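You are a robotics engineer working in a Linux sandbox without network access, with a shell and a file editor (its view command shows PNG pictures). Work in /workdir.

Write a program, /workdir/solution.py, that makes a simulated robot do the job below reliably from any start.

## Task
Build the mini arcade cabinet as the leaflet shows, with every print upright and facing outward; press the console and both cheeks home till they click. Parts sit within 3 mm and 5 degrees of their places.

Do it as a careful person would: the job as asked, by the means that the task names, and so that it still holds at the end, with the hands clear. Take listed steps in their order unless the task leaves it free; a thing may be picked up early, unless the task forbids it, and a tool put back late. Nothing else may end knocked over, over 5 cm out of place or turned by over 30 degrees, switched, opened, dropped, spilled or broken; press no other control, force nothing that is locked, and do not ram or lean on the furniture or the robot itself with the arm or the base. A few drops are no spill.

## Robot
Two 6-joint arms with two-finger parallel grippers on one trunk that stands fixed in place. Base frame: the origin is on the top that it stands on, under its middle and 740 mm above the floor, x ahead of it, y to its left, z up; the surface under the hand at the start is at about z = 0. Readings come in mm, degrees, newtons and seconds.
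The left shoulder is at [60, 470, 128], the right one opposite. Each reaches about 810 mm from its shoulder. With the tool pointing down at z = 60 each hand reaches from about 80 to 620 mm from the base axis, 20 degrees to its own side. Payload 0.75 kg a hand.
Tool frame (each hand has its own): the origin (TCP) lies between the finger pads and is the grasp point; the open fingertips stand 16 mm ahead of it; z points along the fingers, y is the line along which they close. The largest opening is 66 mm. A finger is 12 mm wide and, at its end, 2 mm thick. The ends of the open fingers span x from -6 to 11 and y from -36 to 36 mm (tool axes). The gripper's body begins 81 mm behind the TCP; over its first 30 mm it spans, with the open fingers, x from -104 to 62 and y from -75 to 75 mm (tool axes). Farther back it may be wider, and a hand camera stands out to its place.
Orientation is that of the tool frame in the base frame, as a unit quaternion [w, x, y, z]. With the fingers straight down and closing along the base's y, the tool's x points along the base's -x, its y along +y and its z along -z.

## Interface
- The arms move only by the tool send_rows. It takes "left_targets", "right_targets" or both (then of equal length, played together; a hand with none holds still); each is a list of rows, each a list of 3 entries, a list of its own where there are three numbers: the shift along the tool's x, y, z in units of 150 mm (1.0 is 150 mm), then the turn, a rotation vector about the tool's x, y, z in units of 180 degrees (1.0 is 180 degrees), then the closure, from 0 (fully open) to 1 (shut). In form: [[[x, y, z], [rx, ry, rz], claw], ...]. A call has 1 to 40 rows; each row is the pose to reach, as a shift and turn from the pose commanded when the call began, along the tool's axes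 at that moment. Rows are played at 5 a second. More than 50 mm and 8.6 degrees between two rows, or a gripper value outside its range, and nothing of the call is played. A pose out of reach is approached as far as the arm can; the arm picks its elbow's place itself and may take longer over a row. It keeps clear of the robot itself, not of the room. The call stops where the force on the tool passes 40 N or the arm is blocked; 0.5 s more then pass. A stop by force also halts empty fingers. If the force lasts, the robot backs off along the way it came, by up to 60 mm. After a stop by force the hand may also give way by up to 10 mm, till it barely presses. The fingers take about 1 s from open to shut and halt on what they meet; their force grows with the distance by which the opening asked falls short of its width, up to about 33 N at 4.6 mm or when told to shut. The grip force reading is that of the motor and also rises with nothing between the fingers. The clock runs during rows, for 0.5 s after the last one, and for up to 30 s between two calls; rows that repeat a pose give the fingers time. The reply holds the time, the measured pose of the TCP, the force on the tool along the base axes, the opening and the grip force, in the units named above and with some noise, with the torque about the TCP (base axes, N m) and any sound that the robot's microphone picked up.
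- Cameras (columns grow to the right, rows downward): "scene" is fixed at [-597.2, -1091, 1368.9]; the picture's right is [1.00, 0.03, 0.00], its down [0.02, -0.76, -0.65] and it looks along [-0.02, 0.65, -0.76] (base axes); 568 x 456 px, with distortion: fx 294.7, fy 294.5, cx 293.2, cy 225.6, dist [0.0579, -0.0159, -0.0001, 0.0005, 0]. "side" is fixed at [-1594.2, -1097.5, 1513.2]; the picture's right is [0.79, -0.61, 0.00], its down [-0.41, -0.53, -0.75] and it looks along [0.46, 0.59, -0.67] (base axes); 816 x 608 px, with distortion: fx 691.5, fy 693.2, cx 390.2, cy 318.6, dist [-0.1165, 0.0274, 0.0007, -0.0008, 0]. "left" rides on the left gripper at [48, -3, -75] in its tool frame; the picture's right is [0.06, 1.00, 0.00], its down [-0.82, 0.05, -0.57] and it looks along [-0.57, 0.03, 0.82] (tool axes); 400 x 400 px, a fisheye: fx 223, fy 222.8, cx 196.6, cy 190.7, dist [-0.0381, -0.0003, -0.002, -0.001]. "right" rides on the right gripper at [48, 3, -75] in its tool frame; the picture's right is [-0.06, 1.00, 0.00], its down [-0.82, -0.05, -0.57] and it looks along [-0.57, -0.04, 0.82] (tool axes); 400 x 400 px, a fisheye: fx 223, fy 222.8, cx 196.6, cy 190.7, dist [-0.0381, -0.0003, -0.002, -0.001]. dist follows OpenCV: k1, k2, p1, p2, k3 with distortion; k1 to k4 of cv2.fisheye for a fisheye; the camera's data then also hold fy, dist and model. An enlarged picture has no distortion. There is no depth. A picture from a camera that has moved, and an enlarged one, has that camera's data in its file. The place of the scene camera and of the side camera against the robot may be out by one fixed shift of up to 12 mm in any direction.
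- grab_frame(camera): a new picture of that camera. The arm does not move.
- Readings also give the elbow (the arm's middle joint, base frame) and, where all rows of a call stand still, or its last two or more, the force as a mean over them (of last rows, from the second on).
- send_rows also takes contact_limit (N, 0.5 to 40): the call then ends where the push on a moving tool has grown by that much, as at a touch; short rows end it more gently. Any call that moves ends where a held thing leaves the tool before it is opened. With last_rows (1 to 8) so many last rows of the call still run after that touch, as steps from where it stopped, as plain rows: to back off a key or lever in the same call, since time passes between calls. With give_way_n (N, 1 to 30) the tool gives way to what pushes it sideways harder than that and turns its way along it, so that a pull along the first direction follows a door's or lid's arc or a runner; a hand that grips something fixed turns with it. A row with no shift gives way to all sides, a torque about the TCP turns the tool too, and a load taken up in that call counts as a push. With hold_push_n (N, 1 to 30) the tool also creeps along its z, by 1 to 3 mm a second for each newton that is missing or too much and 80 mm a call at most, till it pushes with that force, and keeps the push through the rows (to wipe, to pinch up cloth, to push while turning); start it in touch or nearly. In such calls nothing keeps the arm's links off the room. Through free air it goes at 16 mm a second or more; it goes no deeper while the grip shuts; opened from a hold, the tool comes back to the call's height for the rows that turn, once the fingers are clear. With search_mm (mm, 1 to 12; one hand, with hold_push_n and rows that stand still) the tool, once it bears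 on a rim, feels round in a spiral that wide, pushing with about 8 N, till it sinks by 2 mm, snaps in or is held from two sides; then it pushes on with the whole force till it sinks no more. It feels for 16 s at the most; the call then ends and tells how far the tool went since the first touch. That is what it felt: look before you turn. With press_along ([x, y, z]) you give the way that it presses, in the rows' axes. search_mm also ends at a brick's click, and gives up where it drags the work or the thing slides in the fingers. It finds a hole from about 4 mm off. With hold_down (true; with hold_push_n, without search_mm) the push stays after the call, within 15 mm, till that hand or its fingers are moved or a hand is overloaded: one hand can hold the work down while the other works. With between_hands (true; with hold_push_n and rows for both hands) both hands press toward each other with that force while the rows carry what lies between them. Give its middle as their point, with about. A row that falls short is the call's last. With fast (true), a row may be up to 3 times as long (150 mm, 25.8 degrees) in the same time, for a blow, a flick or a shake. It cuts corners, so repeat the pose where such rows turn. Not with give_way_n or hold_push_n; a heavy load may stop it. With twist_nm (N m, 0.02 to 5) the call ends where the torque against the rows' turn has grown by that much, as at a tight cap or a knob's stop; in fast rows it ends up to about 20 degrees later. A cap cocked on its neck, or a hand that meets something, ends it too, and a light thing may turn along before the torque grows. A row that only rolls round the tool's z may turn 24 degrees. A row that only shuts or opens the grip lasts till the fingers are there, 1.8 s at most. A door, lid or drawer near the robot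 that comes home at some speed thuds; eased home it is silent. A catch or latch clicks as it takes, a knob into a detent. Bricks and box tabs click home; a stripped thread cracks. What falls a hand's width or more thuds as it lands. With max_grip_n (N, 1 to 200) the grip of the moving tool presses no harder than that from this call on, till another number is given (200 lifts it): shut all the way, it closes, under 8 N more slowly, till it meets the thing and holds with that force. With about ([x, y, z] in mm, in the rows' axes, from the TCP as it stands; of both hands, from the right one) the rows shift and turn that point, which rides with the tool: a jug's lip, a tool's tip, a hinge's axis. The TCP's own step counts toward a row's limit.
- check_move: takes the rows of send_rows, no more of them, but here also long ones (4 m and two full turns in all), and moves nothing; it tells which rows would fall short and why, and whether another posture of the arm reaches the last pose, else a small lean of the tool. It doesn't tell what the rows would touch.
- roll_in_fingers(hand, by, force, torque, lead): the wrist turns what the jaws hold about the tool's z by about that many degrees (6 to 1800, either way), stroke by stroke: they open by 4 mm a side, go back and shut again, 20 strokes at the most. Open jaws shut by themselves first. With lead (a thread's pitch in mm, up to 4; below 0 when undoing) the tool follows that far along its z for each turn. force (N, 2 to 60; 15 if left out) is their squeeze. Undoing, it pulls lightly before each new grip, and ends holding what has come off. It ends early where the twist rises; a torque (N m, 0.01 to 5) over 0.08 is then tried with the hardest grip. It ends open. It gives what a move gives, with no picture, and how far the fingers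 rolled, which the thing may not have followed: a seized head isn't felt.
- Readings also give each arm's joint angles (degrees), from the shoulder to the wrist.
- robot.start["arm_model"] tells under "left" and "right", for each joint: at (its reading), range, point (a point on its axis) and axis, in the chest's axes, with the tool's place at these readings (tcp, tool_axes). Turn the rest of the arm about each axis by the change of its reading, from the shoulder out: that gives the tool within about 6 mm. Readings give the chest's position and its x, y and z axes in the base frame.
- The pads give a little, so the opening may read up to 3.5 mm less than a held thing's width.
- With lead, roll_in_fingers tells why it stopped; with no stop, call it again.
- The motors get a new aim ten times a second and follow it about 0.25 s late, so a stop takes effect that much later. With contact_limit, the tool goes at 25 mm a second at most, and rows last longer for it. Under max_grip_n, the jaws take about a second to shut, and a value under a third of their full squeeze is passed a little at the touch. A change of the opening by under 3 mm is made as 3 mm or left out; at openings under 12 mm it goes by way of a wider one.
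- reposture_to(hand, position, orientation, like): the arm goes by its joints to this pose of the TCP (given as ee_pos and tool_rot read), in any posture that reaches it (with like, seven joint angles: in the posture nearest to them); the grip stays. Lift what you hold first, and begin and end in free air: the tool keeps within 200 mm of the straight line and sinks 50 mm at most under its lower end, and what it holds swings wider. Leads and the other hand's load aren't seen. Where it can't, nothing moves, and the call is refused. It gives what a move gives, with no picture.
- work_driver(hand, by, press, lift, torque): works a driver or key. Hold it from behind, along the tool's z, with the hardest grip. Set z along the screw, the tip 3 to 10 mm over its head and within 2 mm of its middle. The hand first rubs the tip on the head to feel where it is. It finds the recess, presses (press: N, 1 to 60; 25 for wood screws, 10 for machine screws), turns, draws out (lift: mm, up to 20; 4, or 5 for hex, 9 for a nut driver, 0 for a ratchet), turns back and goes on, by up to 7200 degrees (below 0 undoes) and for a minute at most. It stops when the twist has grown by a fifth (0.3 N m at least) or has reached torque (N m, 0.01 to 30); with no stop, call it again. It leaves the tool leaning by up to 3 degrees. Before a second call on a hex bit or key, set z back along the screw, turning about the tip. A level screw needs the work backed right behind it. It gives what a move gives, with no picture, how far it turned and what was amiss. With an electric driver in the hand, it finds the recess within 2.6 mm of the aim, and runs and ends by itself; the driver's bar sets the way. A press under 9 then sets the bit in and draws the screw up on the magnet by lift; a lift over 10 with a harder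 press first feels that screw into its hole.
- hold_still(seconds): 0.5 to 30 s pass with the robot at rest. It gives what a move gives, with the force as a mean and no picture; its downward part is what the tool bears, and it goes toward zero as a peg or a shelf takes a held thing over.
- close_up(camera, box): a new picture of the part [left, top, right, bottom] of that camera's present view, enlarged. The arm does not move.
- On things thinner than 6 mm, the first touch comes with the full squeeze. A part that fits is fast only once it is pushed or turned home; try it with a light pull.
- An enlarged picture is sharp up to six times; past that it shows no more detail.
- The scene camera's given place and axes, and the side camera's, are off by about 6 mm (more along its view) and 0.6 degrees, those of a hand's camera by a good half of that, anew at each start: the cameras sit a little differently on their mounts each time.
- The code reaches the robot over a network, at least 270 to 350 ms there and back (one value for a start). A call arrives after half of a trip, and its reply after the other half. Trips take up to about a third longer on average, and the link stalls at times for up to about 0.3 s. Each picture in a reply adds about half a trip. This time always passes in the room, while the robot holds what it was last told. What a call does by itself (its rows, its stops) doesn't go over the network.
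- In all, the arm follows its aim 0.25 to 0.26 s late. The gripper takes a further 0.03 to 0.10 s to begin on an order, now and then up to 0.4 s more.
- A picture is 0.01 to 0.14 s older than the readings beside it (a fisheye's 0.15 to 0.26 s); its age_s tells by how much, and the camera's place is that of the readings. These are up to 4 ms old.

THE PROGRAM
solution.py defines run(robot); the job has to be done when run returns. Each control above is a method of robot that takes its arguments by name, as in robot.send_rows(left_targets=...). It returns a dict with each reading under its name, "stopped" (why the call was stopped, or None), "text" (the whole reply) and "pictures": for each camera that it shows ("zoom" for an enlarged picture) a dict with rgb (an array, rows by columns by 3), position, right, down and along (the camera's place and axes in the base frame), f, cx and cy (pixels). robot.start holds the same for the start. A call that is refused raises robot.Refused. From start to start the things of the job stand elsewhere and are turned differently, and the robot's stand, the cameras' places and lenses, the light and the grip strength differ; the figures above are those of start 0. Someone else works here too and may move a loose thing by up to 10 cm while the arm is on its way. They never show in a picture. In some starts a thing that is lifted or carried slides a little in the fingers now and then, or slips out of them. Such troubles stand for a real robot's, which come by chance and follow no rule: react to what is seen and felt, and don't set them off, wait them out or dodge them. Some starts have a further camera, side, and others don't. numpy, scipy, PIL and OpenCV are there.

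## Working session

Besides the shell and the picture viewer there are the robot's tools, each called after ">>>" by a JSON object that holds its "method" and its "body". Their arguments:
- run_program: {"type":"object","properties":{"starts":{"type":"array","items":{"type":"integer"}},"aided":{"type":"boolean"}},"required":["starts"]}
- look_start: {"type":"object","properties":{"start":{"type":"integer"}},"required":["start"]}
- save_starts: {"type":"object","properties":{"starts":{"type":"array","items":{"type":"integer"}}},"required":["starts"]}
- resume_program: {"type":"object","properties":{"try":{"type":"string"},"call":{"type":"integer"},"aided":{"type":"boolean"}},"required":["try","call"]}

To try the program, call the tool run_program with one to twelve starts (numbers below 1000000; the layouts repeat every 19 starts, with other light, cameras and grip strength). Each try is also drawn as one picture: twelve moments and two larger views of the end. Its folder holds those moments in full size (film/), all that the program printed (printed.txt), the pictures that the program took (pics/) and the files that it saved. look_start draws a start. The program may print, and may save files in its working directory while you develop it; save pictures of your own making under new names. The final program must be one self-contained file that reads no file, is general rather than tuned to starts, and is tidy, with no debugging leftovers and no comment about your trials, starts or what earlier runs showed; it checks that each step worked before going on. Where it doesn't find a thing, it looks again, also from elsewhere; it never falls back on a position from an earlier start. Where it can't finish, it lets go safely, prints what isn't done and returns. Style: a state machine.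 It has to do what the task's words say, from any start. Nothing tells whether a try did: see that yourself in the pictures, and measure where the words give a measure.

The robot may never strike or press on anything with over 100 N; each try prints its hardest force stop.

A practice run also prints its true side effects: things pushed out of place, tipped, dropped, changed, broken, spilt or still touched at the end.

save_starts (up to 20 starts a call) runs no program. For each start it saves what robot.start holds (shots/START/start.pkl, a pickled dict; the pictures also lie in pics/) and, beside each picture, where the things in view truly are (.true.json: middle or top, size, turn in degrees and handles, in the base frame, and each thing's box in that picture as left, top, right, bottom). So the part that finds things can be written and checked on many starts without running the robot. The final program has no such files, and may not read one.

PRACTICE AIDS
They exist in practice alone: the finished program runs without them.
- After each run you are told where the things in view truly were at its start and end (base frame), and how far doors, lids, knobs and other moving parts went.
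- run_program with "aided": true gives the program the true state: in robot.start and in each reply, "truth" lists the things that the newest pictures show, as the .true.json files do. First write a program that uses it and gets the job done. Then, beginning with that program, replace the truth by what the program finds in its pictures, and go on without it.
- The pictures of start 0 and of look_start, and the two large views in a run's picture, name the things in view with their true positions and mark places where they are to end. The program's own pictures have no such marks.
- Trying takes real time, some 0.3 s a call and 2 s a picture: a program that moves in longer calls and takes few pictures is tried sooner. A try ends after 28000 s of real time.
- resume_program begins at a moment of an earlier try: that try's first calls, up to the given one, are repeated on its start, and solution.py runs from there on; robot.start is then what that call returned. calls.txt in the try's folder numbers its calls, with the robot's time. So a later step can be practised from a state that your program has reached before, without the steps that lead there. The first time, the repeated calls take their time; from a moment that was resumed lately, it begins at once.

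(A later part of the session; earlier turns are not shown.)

```bash
cd /workdir && cat src/a_geometry.py src/b_shapes.py
```

```text
from collections import namedtuple

import cv2
import numpy as np
from scipy.linalg import block_diag
from scipy.spatial import ConvexHull
from scipy.spatial.distance import cdist
from scipy.spatial.transform import Rotation

# --------------------------------------------------------------------------
# Geometry. Lengths are in mm, angles in degrees, poses are 4 x 4 matrices.
# --------------------------------------------------------------------------

RAD = np.pi / 180
UP = np.array([0.0, 0.0, 1.0])


def unit(v):
    v = np.asarray(v, float)
    return v / (np.linalg.norm(v, axis=-1, keepdims=True) + 1e-12)


def turn(vector):
    """The rotation matrix of a rotation vector."""
    return cv2.Rodrigues(np.asarray(vector, float) * RAD)[0]


def turn_vector(matrix):
    return Rotation.from_matrix(matrix).as_rotvec(degrees=True)


def pose(rotation=None, place=(0, 0, 0)):
    out = np.eye(4)
    if rotation is not None:
        out[:3, :3] = rotation
    out[:3, 3] = place
    return out


def shift(x=0.0, y=0.0, z=0.0):
    return pose(None, (x, y, z))


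def flat_pose(x, y, z, yaw):
    return pose(turn([0, 0, yaw]), (x, y, z))


def inverse(frame):
    return pose(frame[:3, :3].T, -frame[:3, :3].T @ frame[:3, 3])


def carry(frame, points):
    return np.asarray(points, float) @ frame[:3, :3].T + frame[:3, 3]


def twist_pose(twist):
    """The pose of a twist: a shift followed by a rotation vector."""
    return pose(turn(twist[3:6]), twist[:3])


def pose_twist(frame):
    return np.r_[frame[:3, 3], turn_vector(frame[:3, :3])]


def adjoint(frame):
    """Turns a small twist of a frame into the same motion as a twist of its parent."""
    rotation, place = frame[:3, :3], frame[:3, 3]
    out = np.zeros((6, 6))
    out[:3, :3] = out[3:, 3:] = rotation
    out[:3, 3:] = np.cross(place, rotation.T).T * RAD
    return out


def yaw_of(frame):
    return np.arctan2(frame[1, 0], frame[0, 0]) / RAD


def tilt_of(frame):
    return np.arccos(np.clip(frame[2, 2], -1, 1)) / RAD


def wrap(angle):
    return (angle + 180) % 360 - 180


def apart(a, b):
    """The distance and the angle between two poses."""
    twist = pose_twist(inverse(a) @ b)
    return np.linalg.norm(twist[:3]), np.linalg.norm(twist[3:])


def between(a, b, share):
    spin = turn_vector(b[:3, :3] @ a[:3, :3].T)
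    return pose(turn(spin * share) @ a[:3, :3], a[:3, 3] + share * (b[:3, 3] - a[:3, 3]))


# --------------------------------------------------------------------------
# Shapes of the parts: unions of coloured convex solids. A part's frame lies
# under its middle; x points to the cabinet's right, y to its back, z up.
# --------------------------------------------------------------------------

BLACK, GREY, WHITE = (68, 68, 70), (135, 133, 137), (330, 330, 320)
YELLOW, BLUE, RED = (270, 215, 35), (70, 145, 230), (215, 45, 45)
TABLE, STEEL = (172, 176, 182), (55, 55, 55)
INK = 0.04


class Shape:
    """Knows its outline points and where rays meet it."""

    def __init__(self, solids, spacing=2.0):
        self.solids = []
        points, ways = [], []
        for corners, colour, *plain in solids:
            corners = np.asarray(corners, float)
            hull = ConvexHull(corners)
            _, first = np.unique(hull.equations.round(5) + 0.0, axis=0, return_index=True)
            self.solids.append((hull.equations[first], np.array(colour, float)))
            for a, b in [] if plain else self._creases(hull):
                count = max(1, int(np.linalg.norm(b - a) / spacing))
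                points += [a + (b - a) * (k + 0.5) / count for k in range(count)]
                ways += [unit(b - a)] * count
        corners = np.vstack([solid[0] for solid in solids])
        self.corners = corners[ConvexHull(corners).vertices]
        self.low, self.high = corners.min(0), corners.max(0)
        self.middle, self.half = (self.low + self.high) / 2, (self.high - self.low) / 2
        ticks = [np.linspace(a, b, int((b - a) / 25) + 2) for a, b in zip(self.low, self.high)]
        self.lattice = np.stack(np.meshgrid(*ticks), -1).reshape(-1, 3)
        self.bounds = np.c_[np.r_[np.eye(3), -np.eye(3)], np.r_[-self.high, self.low]]
        self.points, self.ways = self._outline(np.reshape(points, (-1, 3)), np.reshape(ways, (-1, 3)))

    @staticmethod
    def _creases(hull):
        for face, neighbours in enumerate(hull.neighbors):
            for k, other in enumerate(neighbours):
                if face < other and hull.equations[face, :3] @ hull.equations[other, :3] < 0.98:
                    a, b = hull.points[np.delete(hull.simplices[face], k)]
                    if np.linalg.norm(b - a) > 1:
                        yield a, b

    def _outline(self, points, ways):
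        """Drops doubles, buried points and those on a seam within one plain face."""
        _, first = np.unique(((points + 0.013) * 4).round(), axis=0, return_index=True)
        points, ways = points[np.sort(first)], ways[np.sort(first)]
        u = unit(np.cross(ways, [0.53, 0.31, 0.79]))
        v = np.cross(ways, u)
        angles = np.arange(16) * np.pi / 8
        ring = points[:, None] + 0.015 * (u[:, None] * np.cos(angles)[:, None] + v[:, None] * np.sin(angles)[:, None])
        paint = np.zeros(ring.shape[:2])
        for planes, colour in self.solids:
            paint[(ring @ planes[:, :3].T + planes[:, 3] < 0).all(2)] = colour.sum()
        filled = (paint > 0).sum(1)
        seam = (filled == 8) & (paint.sum(1) == 8 * paint.max(1, initial=0))
        keep = (filled < 16) & ~seam
        return points[keep], ways[keep]

    @staticmethod
    def _enter(planes, origin, rays):
        slope = planes[:, :3] @ rays.T
        slope[slope == 0] = 1e-12
        reach = -(planes[:, :3] @ origin + planes[:, 3])[:, None] / slope
        entries = np.where(slope < 0, reach, -np.inf)
        near, far = entries.max(0), np.where(slope > 0, reach, np.inf).min(0)
        return (near < far) & (far > 0), near, entries

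    def cast(self, frame, rays, depth, colours, up):
        """Enters into depth and colours where this shape is the nearest thing on a camera's rays."""
        origin, rays, up = inverse(frame)[:3, 3], rays @ frame[:3, :3], up @ frame[:3, :3]
        chosen = np.flatnonzero(self._enter(self.bounds, origin, rays)[0])
        rays = rays[chosen]
        for planes, colour in self.solids if len(chosen) else []:
            hit, near, entries = self._enter(planes, origin, rays)
            hit &= (near < depth[chosen]) & (near > 0)
            depth[chosen[hit]] = near[hit]
            facing = (planes[:, :3] @ up)[entries[:, hit].argmax(0)]
            colours[chosen[hit]] = colour * np.interp(facing, [-1, 0, 1], [0.35, 0.5, 1])[:, None]


def box(x0, x1, y0, y1, z0, z1):
    return [(x, y, z) for x in (x0, x1) for y in (y0, y1) for z in (z0, z1)]


def circle(radius, count, a=0.0, b=0.0):
    angles = np.arange(count) * 2 * np.pi / count
    return list(zip(a + radius * np.sin(angles), b + radius * np.cos(angles)))


def well(x, y, half_x, half_y, wall, z0, z1, colour, lead=0.0):
    """Four walls round an opening whose mouth is widened by a lead-in."""
    section = [(0, z0), (0, z1 - 2 * lead), (lead, z1), (wall, z1), (wall, z0)]
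    signs = [(-1, -1), (1, -1), (1, 1), (-1, 1), (-1, -1)]
    return [([(x + a * (half_x + out), y + b * (half_y + out), z) for a, b in signs[k:k + 2] for out, z in section],
             colour) for k in range(4)]


def plinth_shape(bx=65.55, by=61.6, zb=9.62, dx=38.5, dy0=-55.8, dy1=55.8, zd=19.7, wy=24.0, wa=26.54, wb=8.54, ww=2.27,
                 wz=26.95, wl=0.9, sx=45.0, sa=3.42, sb=36.43, sw=2.93, sz=20.05, sl=1.18, px=24.0, py=-20, pr=3.8, pt=2.85, pz=26.4):
    solids = [(box(-bx, bx, -by, by, 0, zb), BLACK), (box(-dx, dx, dy0, dy1, zb, zd), BLACK)]
    solids += well(0, wy, wa, wb, ww, zd, wz, BLACK, wl)
    for side in (-1, 1):
        solids += well(side * sx, 0, sa, sb, sw, zb, sz, BLACK, sl)
        solids.append(([(x, y, z) for r, z in ((pr, zd), (pr, pz), (pt, 30)) for x, y in circle(r, 12, side * px, py)],
                       BLACK))
    solids.append((box(-18, 18, 3.5, 10, zd, zd + INK), (150, 130, 55), "plain"))
    return Shape(solids)


def battery_shape(x=26.0, y=8.05, z=34.0):
    return Shape([(box(-x, x, -y, y, 0, z), BLUE)], 1.2)


def console_shape(w=41.0, d=22.0, zf=41, zb=52, hx=-21.0, hy=0, hr=8.9, b0=10.0, db=10.5, r0=-6.0, r1=6.0, br=3.4,
                  l0=21.3, l1=30.6):
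    def top(y):
        return zf + (zb - zf) * (y + d) / (2 * d)

    side = [(-d, 0), (d, 0), (d, zb), (-d, zf)]
    solids = [([(x, y, z) for x in xs for y, z in side], colour) for xs, colour in (((-w, 0), YELLOW), ((0, w), BLACK))]
    solids.append(([(x, y, top(y) + h) for x, y in circle(hr, 6, hx, hy) for h in (-1, INK)], BLACK))
    solids.append((box(-32, -8, -d - INK, 1 - d, l0, l1), (300, 300, 300)))
    for a in (b0, b0 + db, b0 + 2 * db):
        for b in (r0, r1):
            dome = [(x, y, top(y) + h) for r, h in ((br, 0), (2, 2)) for x, y in circle(r, 8, a, b)]
            solids.append((dome, RED, "plain"))
    ball = [(x, y, 58.4 + h) for r, h in ((2, -13), (4.8, -2), (4.8, 2), (2, 4.6)) for x, y in circle(r, 8, -21, -3)]
    solids.append((ball, RED, "plain"))
    return Shape(solids, 1.5)


def cheek_shape(side, t=3.0, y0=-50.0, y1=46.0, yt=-6, z1=136.0, y2=2, z2=126, y3=-8, z3=68, z4=56, z0=10.3,
                tab=36.0, hy=20.2, hz=71.7, hr=24.8, g0=9, g1=40.0, gz=61.0, gw=2.35, go=5.35, rh=4.0):
    """The left (-1) cheek is yellow, the right (1) one black. The frame lies under the middle of the tab."""
    colour, badge = (BLACK, YELLOW) if side > 0 else (YELLOW, BLACK)

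    def slab(outline, x0=-t, x1=t):
        return [(side * x, y, z) for x in (x0, x1) for y, z in outline]

    solids = [(slab(outline), colour) for outline in (
        [(-tab, 0), (tab, 0), (tab, z0), (-tab, z0)],
        [(y0, z0), (y1, z0), (y1, z3), (y3, z3), (y0, z4)],
        [(y3, z3), (y1, z3), (y1, z2), (y2, z2)],
        [(y2, z2), (y1, z2), (y1, 150), (yt, 150), (yt, z1)])]
    for groove, foot in ((g0, gz), (g1, z0)):
        for way in (-1, 1):
            rail = [(gw, foot), (go, foot), (go, 146), (gw, 146)]
            mouth = [(gw, 146), (go, 146), (5.4, 150), (3.9, 150)]
            solids += [(slab([(groove + way * y, z) for y, z in piece], -t - rh, -t), colour) for piece in (rail, mouth)]
    solids.append((slab(circle(hr, 6, hy, hz), t - 1, t + INK), badge))
    return Shape(solids)


def service_shape(w=41.5, t=2.0, h=138.0, lx=22.4, l0=37.2, l1=58.4, vx=24.35, v0=79.8, dv=5.94, vw=1.15):
    solids = [(box(-w, w, -t, t, 0, h), WHITE), (box(-lx, lx, 1, t + INK, l0, l1), (330, 270, 35))]
    solids += [(box(-vx, vx, 1, t + INK, v0 + dv * k - vw, v0 + dv * k + vw), BLACK) for k in range(7)]
    return Shape(solids)


def screen_shape(w=41.5, t=2.0, h=88.0, lx=35.0, l0=6, l1=66):
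    return Shape([(box(-w, w, -t, t, 0, h), (150, 150, 153)), (box(-lx, lx, -t - INK, -1, l0, l1), (45, 45, 45))], 1.5)


def roof_shape(x=51.1, y=29.25, h=22.85, sx=51.3, sy=29.3, sz=9.0, lx=48.2, l0=1.6, l1=20.4):
    solids = [(box(-x, x, -y, y, sz, h), BLACK), (box(-lx, lx, -sy - INK, 1 - sy, l0, l1), WHITE)]
    return Shape(solids + well(0, 0, sx - 2, sy - 2, 2, 0, sz, BLACK), 1.5)


def board(x=85.0, y=110.0, rim=2.5):
    return [(box(-x, x, -y, y, 0, 5), GREY)] + well(0, 0, x - rim, y - rim, rim, 5, 9, GREY)


def tray_shape(x=85.0, y=110.1, rim=2.4, hy=4.1, a=27.0, b=9.1, w=2.1, z=11.2):
    return Shape(board(x, y, rim) + well(0, hy, a, b, w, 5, z, GREY), 4)


def rack_shape(x=85.0, y=110.1, rim=2.5, cx=42.0, cy=45.0, a=3.6, b=37.2, w=2.35, z=15, pa=42.1, pb=2.9):
    solids = board(x, y, rim)
    for side in (-1, 1):
        solids += well(side * cx, cy, a, b, w, 5, z, GREY) + well(0, -50 + side * 22, pa, pb, w, 5, 19, GREY)
    return Shape(solids, 4)


def finger_shape(side, ta=-1.47, tb=8.58, th=1.4, lean=7.17, xk=-20.11, xg=18.66, tg=18.72, gap=0.0):
    """A finger of the shut gripper, in the tool's frame."""
    def rim(x, z, thick):
        inner = gap + lean * (16 - z) / 70
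        return [(x, side * inner, z), (x, side * (inner + thick), z)]

    tip = rim(ta, 16, th) + rim(tb, 16, th)
    waist = rim(xk, -34.7, 19) + rim(xg, -34.7, tg)
    root = rim(-29, -50.5, 20) + rim(-26, -60, 19) + rim(25, -42, 20) + rim(28, -50, 20) + rim(23, -59, 19)
    return Shape([(tip + waist, STEEL), (waist + root, STEEL, "plain"),
                  (box(-24, 18, side * 7, side * 26, -81, -58), STEEL, "plain")], 1.0)


def hand_shape():
    """The gripper's body with its cameras, roughly: it only hides things."""
    return Shape([(box(-22, 22, -72, 72, -110, -81), STEEL), (box(-35, 35, -35, 35, -230, -100), STEEL),
                  (box(-104, -35, -24, 24, -150, -88), STEEL), (box(36, 62, -13, 13, -105, -88), STEEL)], 50)
```

```bash
cd /workdir && cat src/c_vision.py src/d_estimate.py
```

```text
# --------------------------------------------------------------------------
# Fitting shapes to the edges in a picture.
# --------------------------------------------------------------------------


class Picture:
    """A picture with its lens. Points are given in the camera's frame."""

    def __init__(self, data):
        self.rgb = np.asarray(data["rgb"], np.float32)
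        self.smooth = cv2.GaussianBlur(self.rgb, (0, 0), 0.6)
        self.size = np.array(self.rgb.shape[1::-1])
        self.focal = np.array([data["f"], data.get("fy", data["f"])])
        self.centre = np.array([data["cx"], data["cy"]])
        self.fisheye = np.asarray(data["dist"]) if data.get("model") == "fisheye" else None
        u, _, vt = np.linalg.svd(np.array([data["right"], data["down"], data["along"]], float).T)
        self.stated = pose(u @ vt, data["position"])

    def project(self, points):
        if self.fisheye is None:
            return self.centre + self.focal * points[..., :2] / np.maximum(points[..., 2:], 1e-3)
        radius = np.linalg.norm(points[..., :2], axis=-1, keepdims=True) + 1e-9
        angle = np.minimum(np.arctan2(radius, points[..., 2:]), 1.5)
        bent = angle * (1 + sum(k * angle ** (2 * n + 2) for n, k in enumerate(self.fisheye)))
        return self.centre + self.focal * bent * points[..., :2] / radius

    def shows(self, points, margin=3):
        pixels = self.project(points)
        inside = ((pixels > margin) & (pixels < self.size - 1 - margin)).all(-1)
        return inside & (unit(points)[..., 2] > (0.1 if self.fisheye is None else 0.53))

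    def sample(self, pixels):
        pixels = np.asarray(pixels, np.float32)
        return cv2.remap(self.smooth, pixels[..., 0], pixels[..., 1], cv2.INTER_LINEAR, borderMode=cv2.BORDER_REPLICATE)


def trace(scene, rays, up):
    """Depth and colour along rays into a scene of (shape, pose) pairs; NaN colours where nothing is met."""
    depth, colours = np.full(len(rays), np.inf), np.full((len(rays), 3), np.nan)
    for shape, frame in scene:
        shape.cast(frame, rays, depth, colours, up)
    return depth, colours


def tone(colours):
    return np.log(colours + 14)


class Edges:
    """The visible outline points of one shape and the picture's edges across each of them."""

    STEP = 0.5

    def __init__(self, picture, scene, index, up, most=700):
        shape, frame = scene[index]
        self.picture = picture
        chosen = np.flatnonzero(picture.shows(carry(frame, shape.points)))
        points = carry(frame, shape.points[chosen])
        seen = trace(scene, unit(points), up)[0] > np.linalg.norm(points, axis=1) - 0.4
        chosen = chosen[seen]
        chosen = chosen[np.linspace(0, len(chosen) - 1, min(len(chosen), 2 * most)).astype(int)]
        points, ways = carry(frame, shape.points[chosen]), shape.ways[chosen] @ frame[:3, :3].T
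        pixels = picture.project(points)
        along = unit(picture.project(points + 0.05 * ways) - pixels)
        sideways = np.cross(unit(points), ways)
        clear = np.linalg.norm(sideways, axis=1) > 0.12
        sideways = unit(sideways)
        across = (picture.project(points + 0.05 * sideways) - pixels) / 0.05
        across -= along * (across * along).sum(1, keepdims=True)
        scale = np.linalg.norm(across, axis=1) + 1e-9

        offsets = np.array([-2.4, -0.5, 0.5, 2.4])[:, None, None]
        rays = unit(points + offsets * sideways / scale[:, None]).reshape(-1, 3)
        depth, colours = trace(scene, rays, up)
        depth, tones = np.minimum(depth, 1e4).reshape(4, -1), tone(colours).reshape(4, -1, 3)
        guess = np.where(np.isnan(tones), tone(np.array(TABLE, float)), tones)
        shadow = 0.1 * np.clip((depth[1] - depth[2]) / 5, -1, 1) * (abs(depth[1] - depth[2]) > 3)
        step = guess[2] - guess[1] + shadow[:, None]
        open_side = np.isnan(tones[1:3, :, 0])
        contrast = np.maximum(np.linalg.norm(step, axis=1), 0.4 * (open_side[0] != open_side[1]))
        clutter = np.linalg.norm(guess[0] - guess[1], axis=1) + np.linalg.norm(guess[3] - guess[2], axis=1)
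        keep = np.flatnonzero(clear & (contrast > 0.12) & (clutter < 0.9 * contrast))
        keep = keep[np.linspace(0, len(keep) - 1, min(len(keep), most)).astype(int)]

        self.count = len(keep)
        self.chosen = chosen[keep]
        self.pixels, self.along, self.across, self.scale = pixels[keep], along[keep], unit(across[keep]), scale[keep]
        self.step, self.sides = step[keep], tones[1:3, keep]
        self.weight = np.clip(contrast[keep] / 0.6, 0.25, 1) * np.where(clutter[keep] > 0.2, 0.4, 1)
        normal = sideways[keep] @ frame[:3, :3]
        self.rows = self.scale[:, None] * np.c_[normal, np.cross(shape.points[self.chosen], normal) * RAD]

    def search(self, reach):
        """Lists, for each offset across a point, the nearest matching edge and its strength."""
        half = int(reach / self.STEP) + 1
        offsets = np.arange(-half - 4, half + 5) * self.STEP
        line = self.pixels[:, None] + offsets[:, None] * self.across[:, None]
        profile = sum(self.picture.sample(line + k * self.along[:, None]) for k in (-1.3, 0, 1.3)) / 3
        before, after = tone(profile[:, :-8]), tone(profile[:, 8:])
        wanted = np.broadcast_to(self.step[:, None], before.shape)
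        wanted = np.where(np.isnan(self.sides[0])[:, None], self.sides[1][:, None] - before, wanted)
        wanted = np.where(np.isnan(self.sides[1])[:, None], after - self.sides[0][:, None], wanted)
        size = np.linalg.norm(wanted, axis=2) + 1e-6
        found = after - before
        agreement = (found * wanted).sum(2) / size
        likeness = np.clip(agreement / (np.linalg.norm(found, axis=2) + 1e-6), 0, 1)
        strength = np.clip(agreement / np.clip(0.55 * size, 0.14, 0.8), 0, 1) * np.minimum(1, 1.3 * likeness)
        slope = ((profile[:, 6:-2] - profile[:, 2:-6]) * wanted).sum(2) / size
        left, mid, right = slope[:, :-2], slope[:, 1:-1], slope[:, 2:]
        strength = strength[:, 1:-1]
        highest = cv2.dilate(slope.astype(np.float32), np.ones((1, 9), np.uint8))[:, 1:-1]
        peak = (mid > left) & (mid >= right) & (strength > 0.3) & (mid > 0.7 * highest) & (mid > 2)
        self.offsets = offsets[5:-5]
        place = self.offsets + self.STEP * 0.5 * (left - right) / np.minimum(left - 2 * mid + right, -1e-6)
        columns = np.arange(peak.shape[1])
        last = np.maximum.accumulate(np.where(peak, columns, -9999), 1)
        following = np.minimum.accumulate(np.where(peak, columns, 9999)[:, ::-1], 1)[:, ::-1]
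        nearest = np.clip(np.where(columns - last < following - columns, last, following), 0, len(columns) - 1)
        self.place = np.take_along_axis(np.where(peak, place, 1e3), nearest, 1)
        self.strength = np.take_along_axis(np.where(peak, strength, 0), nearest, 1) * self.weight[:, None]

    def match(self, twists, width):
        """For each twist of the shape: where each point's edge is, and how much it counts."""
        moved = twists @ self.rows.T
        columns = np.clip(((moved - self.offsets[0]) / self.STEP).round().astype(int), 0, len(self.offsets) - 1)
        points = np.arange(self.count)
        place = self.place[points, columns]
        return place, self.strength[points, columns] / (1 + ((place - moved) / width) ** 2) ** 2

    def align(self, mean, spread, reach, rng):
        """The likeliest twist under a Gaussian prior, what the edges tell of it, and the share that match."""
        self.search(reach)
        prior = np.linalg.inv(spread)
        noise = 14 * (0.3 ** 2 + (0.13 * self.scale) ** 2)
        tight = 1.0 + 0.25 * np.median(self.scale)
        twists = np.array([np.zeros(6), mean])

        def merit(width):
            away = twists - mean
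            return self.match(twists, width)[1].sum(1) / self.weight.sum() - 0.004 * (away @ prior * away).sum(1)

        widths = [2 * tight, 1.5 * tight, tight, tight]
        if reach > 5:
            draws = rng.standard_normal((900, 6)) * rng.uniform(0.3, 1.4, (900, 1))
            twists = np.r_[twists, mean + draws @ np.linalg.cholesky(spread).T]
            twists = twists[np.r_[0, np.argsort(-merit(max(reach / 5, 2 * tight)))[:30]]]
            widths = [max(reach / k, 2 * tight) for k in (3, 4, 6, 9)] + widths
        pairs = (self.rows[:, :, None] * self.rows[:, None]).reshape(-1, 36)
        for width in widths:
            place, weight = self.match(twists, width)
            weight = weight / noise * min(1, 2 * tight / width) ** 2
            told = (weight @ pairs).reshape(-1, 6, 6)
            pull = (weight * place) @ self.rows
            twists = np.linalg.solve(told + prior, (pull + prior @ mean)[..., None])[..., 0]
        best = merit(1.5 * tight).argmax()
        share = self.match(twists[best][None], 1.5 * tight)[1].sum() / self.weight.sum()
        return twists[best], told[best], pull[best], share


def fit_scene(picture, scene, spread, up, least=0.3):
    """Moves the first shapes of a scene onto the picture's edges.

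    spread is the joint covariance of their twists. Returns their poses, the information that the
    picture holds on their twists, and for each the share of its outline that was found (None if
    too little of it is in view).
    """
    rng = np.random.default_rng(0)
    count = len(spread) // 6
    starts, scene = [frame for _, frame in scene[:count]], list(scene)
    unsettled = np.full(count, np.inf)
    for _ in range(5):
        mean = np.concatenate([pose_twist(inverse(scene[k][1]) @ starts[k]) for k in range(count)])
        left, information, shares = spread.copy(), np.zeros_like(spread), [None] * count
        for k in range(count):
            own = slice(6 * k, 6 * k + 6)
            edges = Edges(picture, scene, k, up)
            if edges.count < 12:
                unsettled[k] = 0
                continue
            doubt = np.sqrt(np.percentile((edges.rows @ left[own, own] * edges.rows).sum(1), 90))
            offset = np.percentile(abs(edges.rows @ mean[own]), 90)
            reach = np.clip(min(3 * doubt + offset + 2, 3 + unsettled[k]), 4, 45)
            twist, told, pull, shares[k] = edges.align(mean[own], left[own, own], reach, rng)
            unsettled[k] = np.percentile(abs(edges.rows @ twist), 90)
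            if shares[k] < least and unsettled[k] < 6:
                continue
            information[own, own] = told * (shares[k] >= least)
            gain = left[:, own] @ np.linalg.inv(np.eye(6) + told @ left[own, own])
            change = gain @ (pull - told @ mean[own])
            if shares[k] >= least:
                mean, left = mean + change, left - gain @ told @ left[own]
                left = (left + left.T) / 2
            for j in range(count):
                part = slice(6 * j, 6 * j + 6)
                if j == k or np.isinf(unsettled[j]):
                    move = twist if j == k else mean[part].copy()
                    scene[j] = (scene[j][0], scene[j][1] @ twist_pose(move))
                    mean[part] -= move
        if unsettled.max() < 1.0:
            break
    frames = [scene[k][1] @ twist_pose(mean[6 * k:6 * k + 6]) for k in range(count)]
    return frames, information, shares


# --------------------------------------------------------------------------
# The arms' kinematics.
# --------------------------------------------------------------------------

UPPER_ARM, FOREARM, HAND_LENGTH = 305.9, 300.0, 199.8
JOINT_AXES = (2, 1, 1, 2, 1, 2)
LINK_LENGTHS = (0, UPPER_ARM, FOREARM, 0, 0, HAND_LENGTH)
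JOINT_RANGES = np.array([(-170, 170), (-30, 79), (21, 150), (-165, 165), (14, 122), (-171, 171)])


def link_frames(shoulder, joints):
    """The frame at the end of each link, the tool's last, for one posture or many."""
    joints = np.asarray(joints, float) * RAD
    frames = [shift(*shoulder)]
    for k, (axis, length) in enumerate(zip(JOINT_AXES, LINK_LENGTHS)):
        a, b = (axis + 1) % 3, (axis + 2) % 3
        joint = np.tile(np.eye(4), joints.shape[:-1] + (1, 1))
        joint[..., a, a] = joint[..., b, b] = np.cos(joints[..., k])
        joint[..., b, a] = np.sin(joints[..., k])
        joint[..., a, b] = -joint[..., b, a]
        frames.append(frames[-1] @ joint @ shift(z=length))
    return frames[1:]


def solve_joints(shoulder, tool):
    """The elbow-up posture for one tool pose or many. Out of reach, the elbow comes out straight."""
    x, y, z = (tool[..., :3, 3] - HAND_LENGTH * tool[..., :3, 2] - shoulder).T
    elbow = np.arccos(np.clip((x * x + y * y + z * z - UPPER_ARM ** 2 - FOREARM ** 2) / (2 * UPPER_ARM * FOREARM), -1, 1))
    lean = np.arctan2(np.hypot(x, y), z) - np.arctan2(FOREARM * np.sin(elbow), UPPER_ARM + FOREARM * np.cos(elbow))
    joints = np.stack([np.arctan2(y, x), lean, elbow] + [0 * x] * 3, -1) / RAD
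    wrist = link_frames(shoulder, joints)[2][..., :3, :3].swapaxes(-1, -2) @ tool[..., :3, :3]
    joints[..., 3] = np.arctan2(wrist[..., 1, 2], wrist[..., 0, 2]) / RAD
    joints[..., 4] = np.arccos(np.clip(wrist[..., 2, 2], -1, 1)) / RAD
    joints[..., 5] = np.arctan2(wrist[..., 2, 1], -wrist[..., 2, 0]) / RAD
    return joints


def within_range(joints):
    return ((joints > JOINT_RANGES[:, 0]) & (joints < JOINT_RANGES[:, 1])).all(-1)


# --------------------------------------------------------------------------
# The estimate: one Kalman filter over a tree of frames. It holds the errors
# of the joints and of the camera mounts together with the parts' poses.
# --------------------------------------------------------------------------


def doubt(across, height, tilt, spin):
    """The covariance of a twist from its standard deviations."""
    return np.diag(np.square([across, across, height, tilt, tilt, spin], dtype=float))


class Frame:
    """A pose in a parent frame (the base frame if there is none), with six unknowns in the filter."""

    def __init__(self, estimate, parent, local, spread, shape=None):
        self.estimate, self.shape = estimate, shape
        self.slot = estimate.add(self)
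        self.put(parent, local, spread)

    def put(self, parent, local, spread):
        """Forgets what was known of this frame."""
        self.parent, self.local = parent, local
        self.estimate.spread[self.slot] = self.estimate.spread[:, self.slot] = 0
        self.loosen(spread)

    def loosen(self, spread):
        self.estimate.spread[self.slot, self.slot] += spread

    def fade(self, keep, spread):
        """Lets a passing error decay toward none."""
        self.local = twist_pose(keep * pose_twist(self.local))
        self.estimate.spread[self.slot] *= keep
        self.estimate.spread[:, self.slot] *= keep
        self.loosen((1 - keep ** 2) * spread)

    def attach(self, parent):
        """Lets the frame ride with another parent from where it is now."""
        change = np.eye(len(self.estimate.spread))
        change[self.slot] = self.gradient_in(parent)
        self.estimate.spread = change @ self.estimate.spread @ change.T
        self.parent, self.local = parent, self.place_in(parent)

    def place(self):
        return self.parent.place() @ self.local if self.parent else self.local

    def place_in(self, other):
        return inverse(other.place()) @ self.place() if other else self.place()

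    def gradient(self):
        """How the unknowns move this frame, as a twist of the base frame."""
        rows = self.parent.gradient() if self.parent else np.zeros((6, len(self.estimate.spread)))
        rows[:, self.slot] = adjoint(self.place())
        return rows

    def gradient_in(self, other):
        """How the unknowns move this frame against another, as a twist of its own."""
        return adjoint(inverse(self.place())) @ (self.gradient() - (other.gradient() if other else 0))

    def correct(self, change):
        self.local = self.local @ twist_pose(change)


class Linkage(Frame):
    """The end of an arm. Its unknowns are the offsets of the joints' readings."""

    def __init__(self, estimate, shoulder):
        super().__init__(estimate, shoulder, np.eye(4), np.diag(np.square([0.7, 0.7, 0.7, 2.5, 1.0, 2.5])))
        self.joints, self.offsets = np.zeros(6), np.zeros(6)

    def read(self, joints):
        self.joints = joints
        self.correct(0)

    def gradient(self):
        rows = self.parent.gradient()
        starts = [np.eye(4)] + link_frames((0, 0, 0), self.joints + self.offsets)
        rows[:, self.slot] = np.transpose([adjoint(self.parent.place() @ start)[:, 3 + axis]
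                                           for start, axis in zip(starts, JOINT_AXES)])
        return rows

    def correct(self, change):
        self.offsets = self.offsets + change
        self.local = link_frames((0, 0, 0), self.joints + self.offsets)[-1]


class Estimate:
    SHAPE_ERROR = doubt(0.12, 0.12, 0.12, 0.08)
    NUDGE = doubt(2.0, 1.0, 1.2, 1.5)

    def __init__(self):
        self.frames, self.spread = [], np.zeros((0, 0))

    def add(self, frame):
        self.frames.append(frame)
        self.spread = np.pad(self.spread, (0, 6))
        return slice(len(self.spread) - 6, len(self.spread))

    def scene(self, camera, first=()):
        """All shapes with their poses in a camera's frame, the given ones first."""
        rest = [frame for frame in self.frames if frame.shape and frame not in first]
        return [(frame.shape, inverse(camera) @ frame.place()) for frame in [*first, *rest]]

    def measure(self, camera, picture, frames):
        """For each frame: its pose in the camera by this picture alone, its covariance and the share of outline found."""
        rows = np.vstack([frame.gradient_in(camera) for frame in frames])
        spread = rows @ self.spread @ rows.T + np.kron(np.eye(len(frames)), self.NUDGE)
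        scene = self.scene(camera.place(), frames)
        poses, information, shares = fit_scene(picture, scene, spread, camera.place()[2, :3])
        moves = np.concatenate([pose_twist(inverse(start) @ end) for (_, start), end in zip(scene, poses)])
        held_back = np.linalg.solve(spread, moves).reshape(-1, 6)
        sightings = {}
        for k, frame in enumerate(frames):
            noise = np.linalg.inv(information[6 * k:6 * k + 6, 6 * k:6 * k + 6] + np.eye(6) / 15 ** 2)
            sightings[frame] = Sighting(poses[k], noise @ held_back[k], noise + self.SHAPE_ERROR, shares[k])
        return sightings

    def absorb(self, camera, sightings):
        """Corrects all unknowns by the sightings. A thing that is not where it can be is taken to have moved."""
        def miss(frame):
            return pose_twist(inverse(frame.place_in(camera)) @ sightings[frame].pose) + sightings[frame].beyond

        for frame, sighting in sightings.items():
            rows = frame.gradient_in(camera)
            if miss(frame) @ np.linalg.solve(rows @ self.spread @ rows.T + sighting.noise, miss(frame)) > 35:
                frame.loosen(self.NUDGE)
        noise = block_diag(*[sighting.noise for sighting in sightings.values()])
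        applied = np.zeros(len(self.spread))
        for _ in range(3):
            rows = np.vstack([frame.gradient_in(camera) for frame in sightings])
            gain = np.linalg.solve(rows @ self.spread @ rows.T + noise, rows @ self.spread).T
            change = gain @ (np.concatenate([miss(frame) for frame in sightings]) + rows @ applied) - applied
            applied += change
            for frame in self.frames:
                frame.correct(change[frame.slot])
        self.spread = self.spread - gain @ rows @ self.spread
        self.spread = (self.spread + self.spread.T) / 2


Sighting = namedtuple("Sighting", "pose beyond noise share")
```

```bash
cd /workdir && cat src/e_arms.py
```

```text
# --------------------------------------------------------------------------
# Moving the arms.
# --------------------------------------------------------------------------

FINGERTIPS = shift(3.5, 0, 16)
WIDEST = 66.0
HAND_BALLS = np.array([(0, y, -96, 27) for y in (-54, -20, 20, 54)]
                      + [(0, 0, z, 42) for z in (-125, -165, -200)]
                      + [(-80, 0, -108, 32), (-70, 0, -135, 36), (50, 0, -84, 19), (40, 0, -105, 22)], float)
FINGER_BALLS = np.array([(0, 2, 13, 3), (7, 2, 13, 3), (-2, 5, 2, 5), (8, 5, 2, 5), (-5, 8, -12, 8), (8, 8, -12, 8),
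                         (-9, 13, -30, 11), (9, 13, -30, 11), (-15, 17, -57, 17), (13, 17, -57, 17)], float)


class Trouble(Exception):
    """A step did not work; the message says what was seen or felt."""


class Arm:
    FLEX = doubt(0.35, 0.35, 0.15, 0.15)
    PLAY = np.array([0.08, 0.5, 0.3, 0.08, 0.1, 0.1])
    NEAR_ENOUGH = np.array([0.015, 0.04, 0.04, 0.35, 0.35, 0.3])

    def __init__(self, bench, name):
        self.bench, self.name = bench, name
        estimate, start = bench.estimate, bench.robot.start
        self.shoulder = np.array([60.0, 470.0 if name == "left" else -470.0, 128.0])
        self.linkage = Linkage(estimate, Frame(estimate, None, shift(*self.shoulder), doubt(1, 0.5, 0.15, 0.1)))
        self.tool = Frame(estimate, self.linkage, np.eye(4), self.FLEX, hand_shape())
        self.fingers = [Frame(estimate, self.tool, np.eye(4), doubt(0.2, 0.2, 0.1, 0.1), finger_shape(side))
                        for side in (-1, 1)]
        self.read(start)
        self.lens = Picture(start["pictures"][name])
        self.camera = Frame(estimate, self.tool, inverse(self.reading) @ self.lens.stated, doubt(2.5, 4.5, 0.3, 0.3))
        self.command, self.opening = self.reading, WIDEST
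        self.sag, self.way = np.zeros(6), np.zeros(6)
        self.load = None

    def read(self, reply):
        w, x, y, z = reply[self.name + "_tool_rot"]
        self.reading = pose(Rotation.from_quat([x, y, z, w]).as_matrix(), reply[self.name + "_ee_pos"])
        self.width, self.force = reply[self.name + "_width"], np.array(reply[self.name + "_ft_force"])
        joints = solve_joints(self.shoulder, self.reading)
        self.tool.fade(0.99 * np.exp(-np.linalg.norm(joints - self.joints) / 30), self.FLEX)
        self.linkage.read(joints)
        for side, finger in zip((-1, 1), self.fingers):
            finger.local = shift(y=side * self.width / 2)

    @property
    def joints(self):
        return self.linkage.joints

    def joints_for(self, tool):
        """The joint readings at which the tool truly has this pose (or these poses)."""
        return solve_joints(np.zeros(3), inverse(self.linkage.parent.place()) @ tool) - self.linkage.offsets

    def balls(self, joints, width=None, loaded=True):
        """Centres and radii of balls that cover the arm and its load in each of these postures."""
        frames = link_frames(self.shoulder, np.atleast_2d(joints) + self.linkage.offsets)
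        finger = FINGER_BALLS + [0, (self.width if width is None else width) / 2, 0, 0]
        balls = np.r_[HAND_BALLS, finger, finger * [1, -1, 1, 1]]
        if self.load and loaded:
            points = carry(self.load.local, self.load.shape.lattice)
            balls = np.r_[balls, np.c_[points, np.zeros(len(points))]]
        hand = balls[:, :3] @ frames[-1][:, :3, :3].swapaxes(1, 2) + frames[-1][:, None, :3, 3]
        elbow, wrist = frames[1][:, None, :3, 3], frames[2][:, None, :3, 3]
        forearm = elbow + np.linspace(0, 0.86, 7)[:, None] * (wrist - elbow)
        return np.concatenate([hand, forearm], 1), np.r_[balls[:, 3], np.full(7, 38)]

    def send(self, poses, **options):
        """Plays tool poses as rows. Returns why the robot stopped, or None."""
        for first in range(0, len(poses), 40):
            chunk = poses[first:first + 40]
            twists = [pose_twist(inverse(self.command) @ tool) for tool in chunk]
            closure = float(1 - self.opening / WIDEST)
            rows = [[(twist[:3] / 150).tolist(), (twist[3:] / 180).tolist(), closure] for twist in twists]
            reply = self.bench.call("send_rows", **{self.name + "_targets": rows}, **options)
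            self.command = self.reading if reply["stopped"] else chunk[-1]
            if reply["stopped"]:
                return reply["stopped"]
        return None

    def drive(self, aims, stride=30.0, rest=0, **options):
        """Commands the joints through these postures, at most stride mm a row."""
        corners = [solve_joints(self.shoulder, self.command), *aims]
        poses = []
        for a, b in zip(corners, corners[1:]):
            fine = link_frames(self.shoulder, np.linspace(a, b, 13))[-1]
            longest = np.max([apart(*pair) for pair in zip(fine, fine[1:])], axis=0) * 12
            count = int(max(longest / (stride, min(stride / 3, 8)))) + 1
            poses += list(link_frames(self.shoulder, np.linspace(a, b, count + 1)[1:])[-1])
        return self.send(poses + poses[-1:] * rest, **options)

    def move(self, *postures, stride=30.0, rest=0):
        """Goes through postures in free air, leading each joint by its sag and its friction."""
        changes = np.diff([self.joints, *postures], axis=0)
        ways = np.sign(changes) * (abs(changes) > self.NEAR_ENOUGH)
        stopped = self.drive(np.add(postures, self.sag) + ways * self.PLAY, stride, rest)
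        if stopped:
            raise Trouble(f"the {self.name} arm was stopped: {stopped}")
        self.sag = np.clip(self.sag + postures[-1] - self.joints, -1.8, 1.8)

    def step_toward(self, point, goal):
        """The posture that brings a point of the tool to its goal with as few sticky joints as can be."""
        change = self.joints_for(goal @ inverse(point)) - self.joints
        posture = self.joints + change * (abs(change) > self.NEAR_ENOUGH)
        trials = posture + self.linkage.offsets + np.eye(4, 6, -1) / 10
        places = (self.linkage.parent.place() @ link_frames((0, 0, 0), trials)[-1] @ point)[:, :3, 3]
        slopes = (places[1:] - places[0]).T * 10
        posture[:3] += np.linalg.solve(slopes, goal[:3, 3] - places[0])
        rising = np.linalg.solve(slopes, UP)
        if abs(self.joints[1] - posture[1]) < abs(rising[1]):
            posture[:3] += rising * (self.joints[1] - posture[1]) / rising[1]
        return posture

    def settle(self, point, goal, across=1.0, height=2.0, angle=1.0, tries=8):
        """Corrects until a point of the tool rests at its goal."""
        for _ in range(tries):
            now = self.tool.place() @ point
            miss = goal[:3, 3] - now[:3, 3]
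            LOG("   settle", miss, turn_vector(goal[:3, :3] @ now[:3, :3].T), self.sag)
            if np.hypot(*miss[:2]) < across and abs(miss[2]) < height and apart(now, goal)[1] < angle:
                return True
            self.move(self.step_toward(point, goal), stride=6)
        return False

    def slide(self, tool, stride=10.0):
        """Goes to a tool pose along a straight line."""
        start = self.tool.place()
        shares = np.linspace(0, 1, int(apart(start, tool)[0] / 25) + 2)[1:]
        self.move(*[self.joints_for(between(start, tool, share)) for share in shares], stride=stride)

    def set_jaws(self, opening):
        self.opening = min(opening, WIDEST)
        self.send([self.command] * 2)

    def fix_command(self):
        """Gives the present pose as an absolute command, so that later rows count from a known one."""
        x, y, z, w = Rotation.from_matrix(self.reading[:3, :3]).as_quat()
        self.command = self.reading
        self.bench.call("reposture_to", hand=self.name, position=self.reading[:3, 3].tolist(), orientation=[w, x, y, z],
                        like=self.bench.reply[self.name + "_joint angles"])

    def picture(self, middle=None, radius=None):
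        """The hand camera's whole view, or an enlargement of a ball in the base frame."""
        if middle is None:
            return Picture(self.bench.robot.grab_frame(camera=self.name)["pictures"][self.name])
        point = carry(inverse(self.camera.place()), middle)
        half = np.clip(self.lens.focal[0] * np.arctan(radius / np.linalg.norm(point)), 34, 150)
        centre = np.clip(self.lens.project(point), half, self.lens.size - half)
        corners = np.r_[centre - half, centre + half].tolist()
        return Picture(self.bench.robot.close_up(camera=self.name, box=corners)["pictures"]["zoom"])


class Bench:
    """The robot and what is known of the things before it. Plans where the arms can go and look."""

    def __init__(self, robot):
        self.robot, self.reply = robot, robot.start
        self.estimate = Estimate()
        self.left, self.right = self.arms = Arm(self, "left"), Arm(self, "right")
        self.things, self.sounds = [], []
        self.rng = np.random.default_rng(0)

    def call(self, control, **arguments):
        self.reply = getattr(self.robot, control)(**arguments)
        for arm in self.arms:
            arm.read(self.reply)
        return self.reply

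    def other(self, arm):
        return self.left if arm is self.right else self.right

    def clearance(self, arm, joints, skip=(), width=None, loaded=True, beside=None):
        """The free distance round an arm in each posture; beside are the postures of the other arm to allow for."""
        centres, radii = arm.balls(joints, width, loaded)
        x, y, z = centres.transpose(2, 0, 1)
        mast = np.minimum(np.hypot(x, y) - 26, np.maximum(np.hypot(x, y) - 56, z - 100))
        leaflet = np.maximum(395 + 0.33 * z - x, z - 275)
        gaps = [z, mast, leaflet]
        gaps += [np.maximum(np.hypot(x - one.shoulder[0], y - one.shoulder[1]) - 85, z - 190) for one in self.arms]
        for thing in self.things:
            if thing not in skip and thing not in (self.left.load, self.right.load):
                beyond = abs(carry(inverse(thing.place()), centres) - thing.shape.middle) - thing.shape.half
                gaps.append(np.linalg.norm(np.maximum(beyond, 0), axis=2) + np.minimum(beyond.max(2), 0))
        partner = self.other(arm)
        for posture in [partner.joints] if beside is None else beside:
            others, sizes = partner.balls(posture)
            gaps.append((cdist(centres.reshape(-1, 3), others[0]) - sizes - 5).min(1).reshape(x.shape))
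        return (np.min(gaps, axis=0) - radii).min(1)

    def find_way(self, arm, goal, margin=22.0):
        """Postures that lead to a goal clear of everything known: two random trees, grown till they meet."""
        ends = np.array([arm.joints, goal])
        at_ends = np.minimum(self.clearance(arm, ends), 12) - 2
        tips = link_frames(arm.shoulder, ends)[-1][:, :3, 3]

        def steps(a, b):
            return int(np.max(abs(b - a) / [2, 2, 3, 5, 5, 9])) + 2

        def clear(a, b):
            way = np.linspace(a, b, steps(a, b))
            distances = cdist(link_frames(arm.shoulder, way)[-1][:, :3, 3], tips)
            return (self.clearance(arm, way) >= np.minimum(margin, (at_ends + 0.15 * distances).min(1))).all()

        def shortened(way):
            if len(way) < 3:
                return way
            farthest = next((k for k in range(len(way) - 1, 1, -1) if clear(way[0], way[k])), 1)
            return way[:1] + shortened(way[farthest:])

        if clear(*ends):
            return [goal]
        trees = [[[end]] for end in ends]
        for attempt in range(800):
            side = attempt % 2
            branch = trees[side][self.rng.integers(len(trees[side]))]
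            size = min(30 + 3 * attempt, self.rng.uniform(30, 150))
            tool = link_frames(arm.shoulder, branch[-1])[-1]
            via = solve_joints(arm.shoulder, shift(*size * (0.5 * self.rng.normal(size=3) + 0.7 * UP)) @ tool)
            via += self.rng.uniform(0, 1, 6) ** 5 * (ends[1 - side] - via)
            if within_range(via) and via[1] > min(-5, *ends[:, 1]) and clear(branch[-1], via):
                trees[side].append(branch + [via])
                nearest = min(trees[1 - side], key=lambda other: steps(via, other[-1]))
                if clear(via, nearest[-1]):
                    way = branch + [via] + nearest[::-1]
                    LOG("  way", arm.name, attempt, at_ends, goal)
                    return shortened(way[::-1] if side else way)[1:]
        raise Trouble(f"no clear way for the {arm.name} arm")

    def travel(self, arm, goal):
        arm.move(*self.find_way(arm, goal), stride=22 if arm.load else 32, rest=1)

    def park(self, arm):
        side = np.sign(arm.shoulder[1])
        self.travel(arm, arm.joints_for(pose(turn([0, 0, -30 * side]) @ turn([0, 180, 0]), (330, 320 * side, 270))))

    def viewpoint(self, arm, points, toward, distance, beside=None, scene=None):
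        """A free posture from which a hand's camera sees these points, from as near as can be to one of these directions."""
        middle = np.mean(points, axis=0)
        grid = np.meshgrid(np.arange(0, 360, 15), (12, 22, 33, 45, 58, 72, 84), (1, 1.25, 1.6), (8, 27), np.arange(0, 360, 30))
        bearing, rise, farther, raised, roll = (values.ravel() for values in grid)
        facing = Rotation.from_euler("ZYZ", np.c_[bearing, -90 - rise, roll], degrees=True)
        outward = -facing.apply(UP)
        cameras = np.tile(np.eye(4), (len(bearing), 1, 1))
        cameras[:, :3, :3] = (facing * Rotation.from_rotvec(np.outer(raised, [-RAD, 0, 0]))).as_matrix()
        cameras[:, :3, 3] = middle + outward * (distance * farther)[:, None]
        joints = arm.joints_for(cameras @ inverse(arm.camera.local))
        costs = (np.arccos(np.clip(outward @ unit(np.atleast_2d(toward)).T, -1, 1)).min(1) / RAD + 30 * (farther - 1)
                 + 6 * (raised < 15) + 0.04 * abs(joints - arm.joints).sum(1) + 0.05 * abs(joints[:, 3]))
        chosen = np.flatnonzero(within_range(joints) & (joints[:, 1] > -5) & (abs(joints[:, 3]) < 100) & (abs(joints[:, 0]) < 100))
        chosen = chosen[np.argsort(costs[chosen])][:2500]
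        chosen = chosen[self.clearance(arm, joints[chosen], beside=beside) > 18]
        scene = scene or [(thing.shape, thing.place()) for thing in self.things]
        best, hidden = None, {}
        for k in chosen:
            if best is not None and costs[k] >= costs[best]:
                break
            eye = tuple(cameras[k, :3, 3].round())
            if eye not in hidden:
                rays = np.subtract(points, eye)
                depth = trace([(shape, inverse(shift(*eye)) @ place) for shape, place in scene], unit(rays), UP)[0]
                hidden[eye] = np.mean(depth < np.linalg.norm(rays, axis=1) - 6)
            costs[k] += 90 * hidden[eye]
            if best is None or costs[k] < costs[best]:
                best = k
        if best is None:
            raise Trouble(f"no free place to look from for the {arm.name} arm")
        LOG("  view", arm.name, bearing[best], rise[best], farther[best], raised[best], roll[best], costs[best])
        return joints[best]

    def look(self, arm, things, middle=None, radius=None):
        """Takes a picture and corrects the estimate by it. Returns the share of each thing's outline that it showed."""
        sightings = self.estimate.measure(arm.camera, arm.picture(middle, radius), things)
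        found = {thing: sighting for thing, sighting in sightings.items() if (sighting.share or 0) >= SEEN}
        if found:
            self.estimate.absorb(arm.camera, found)
        return {thing: sighting.share or 0 for thing, sighting in sightings.items()}


SEEN = 0.45
```

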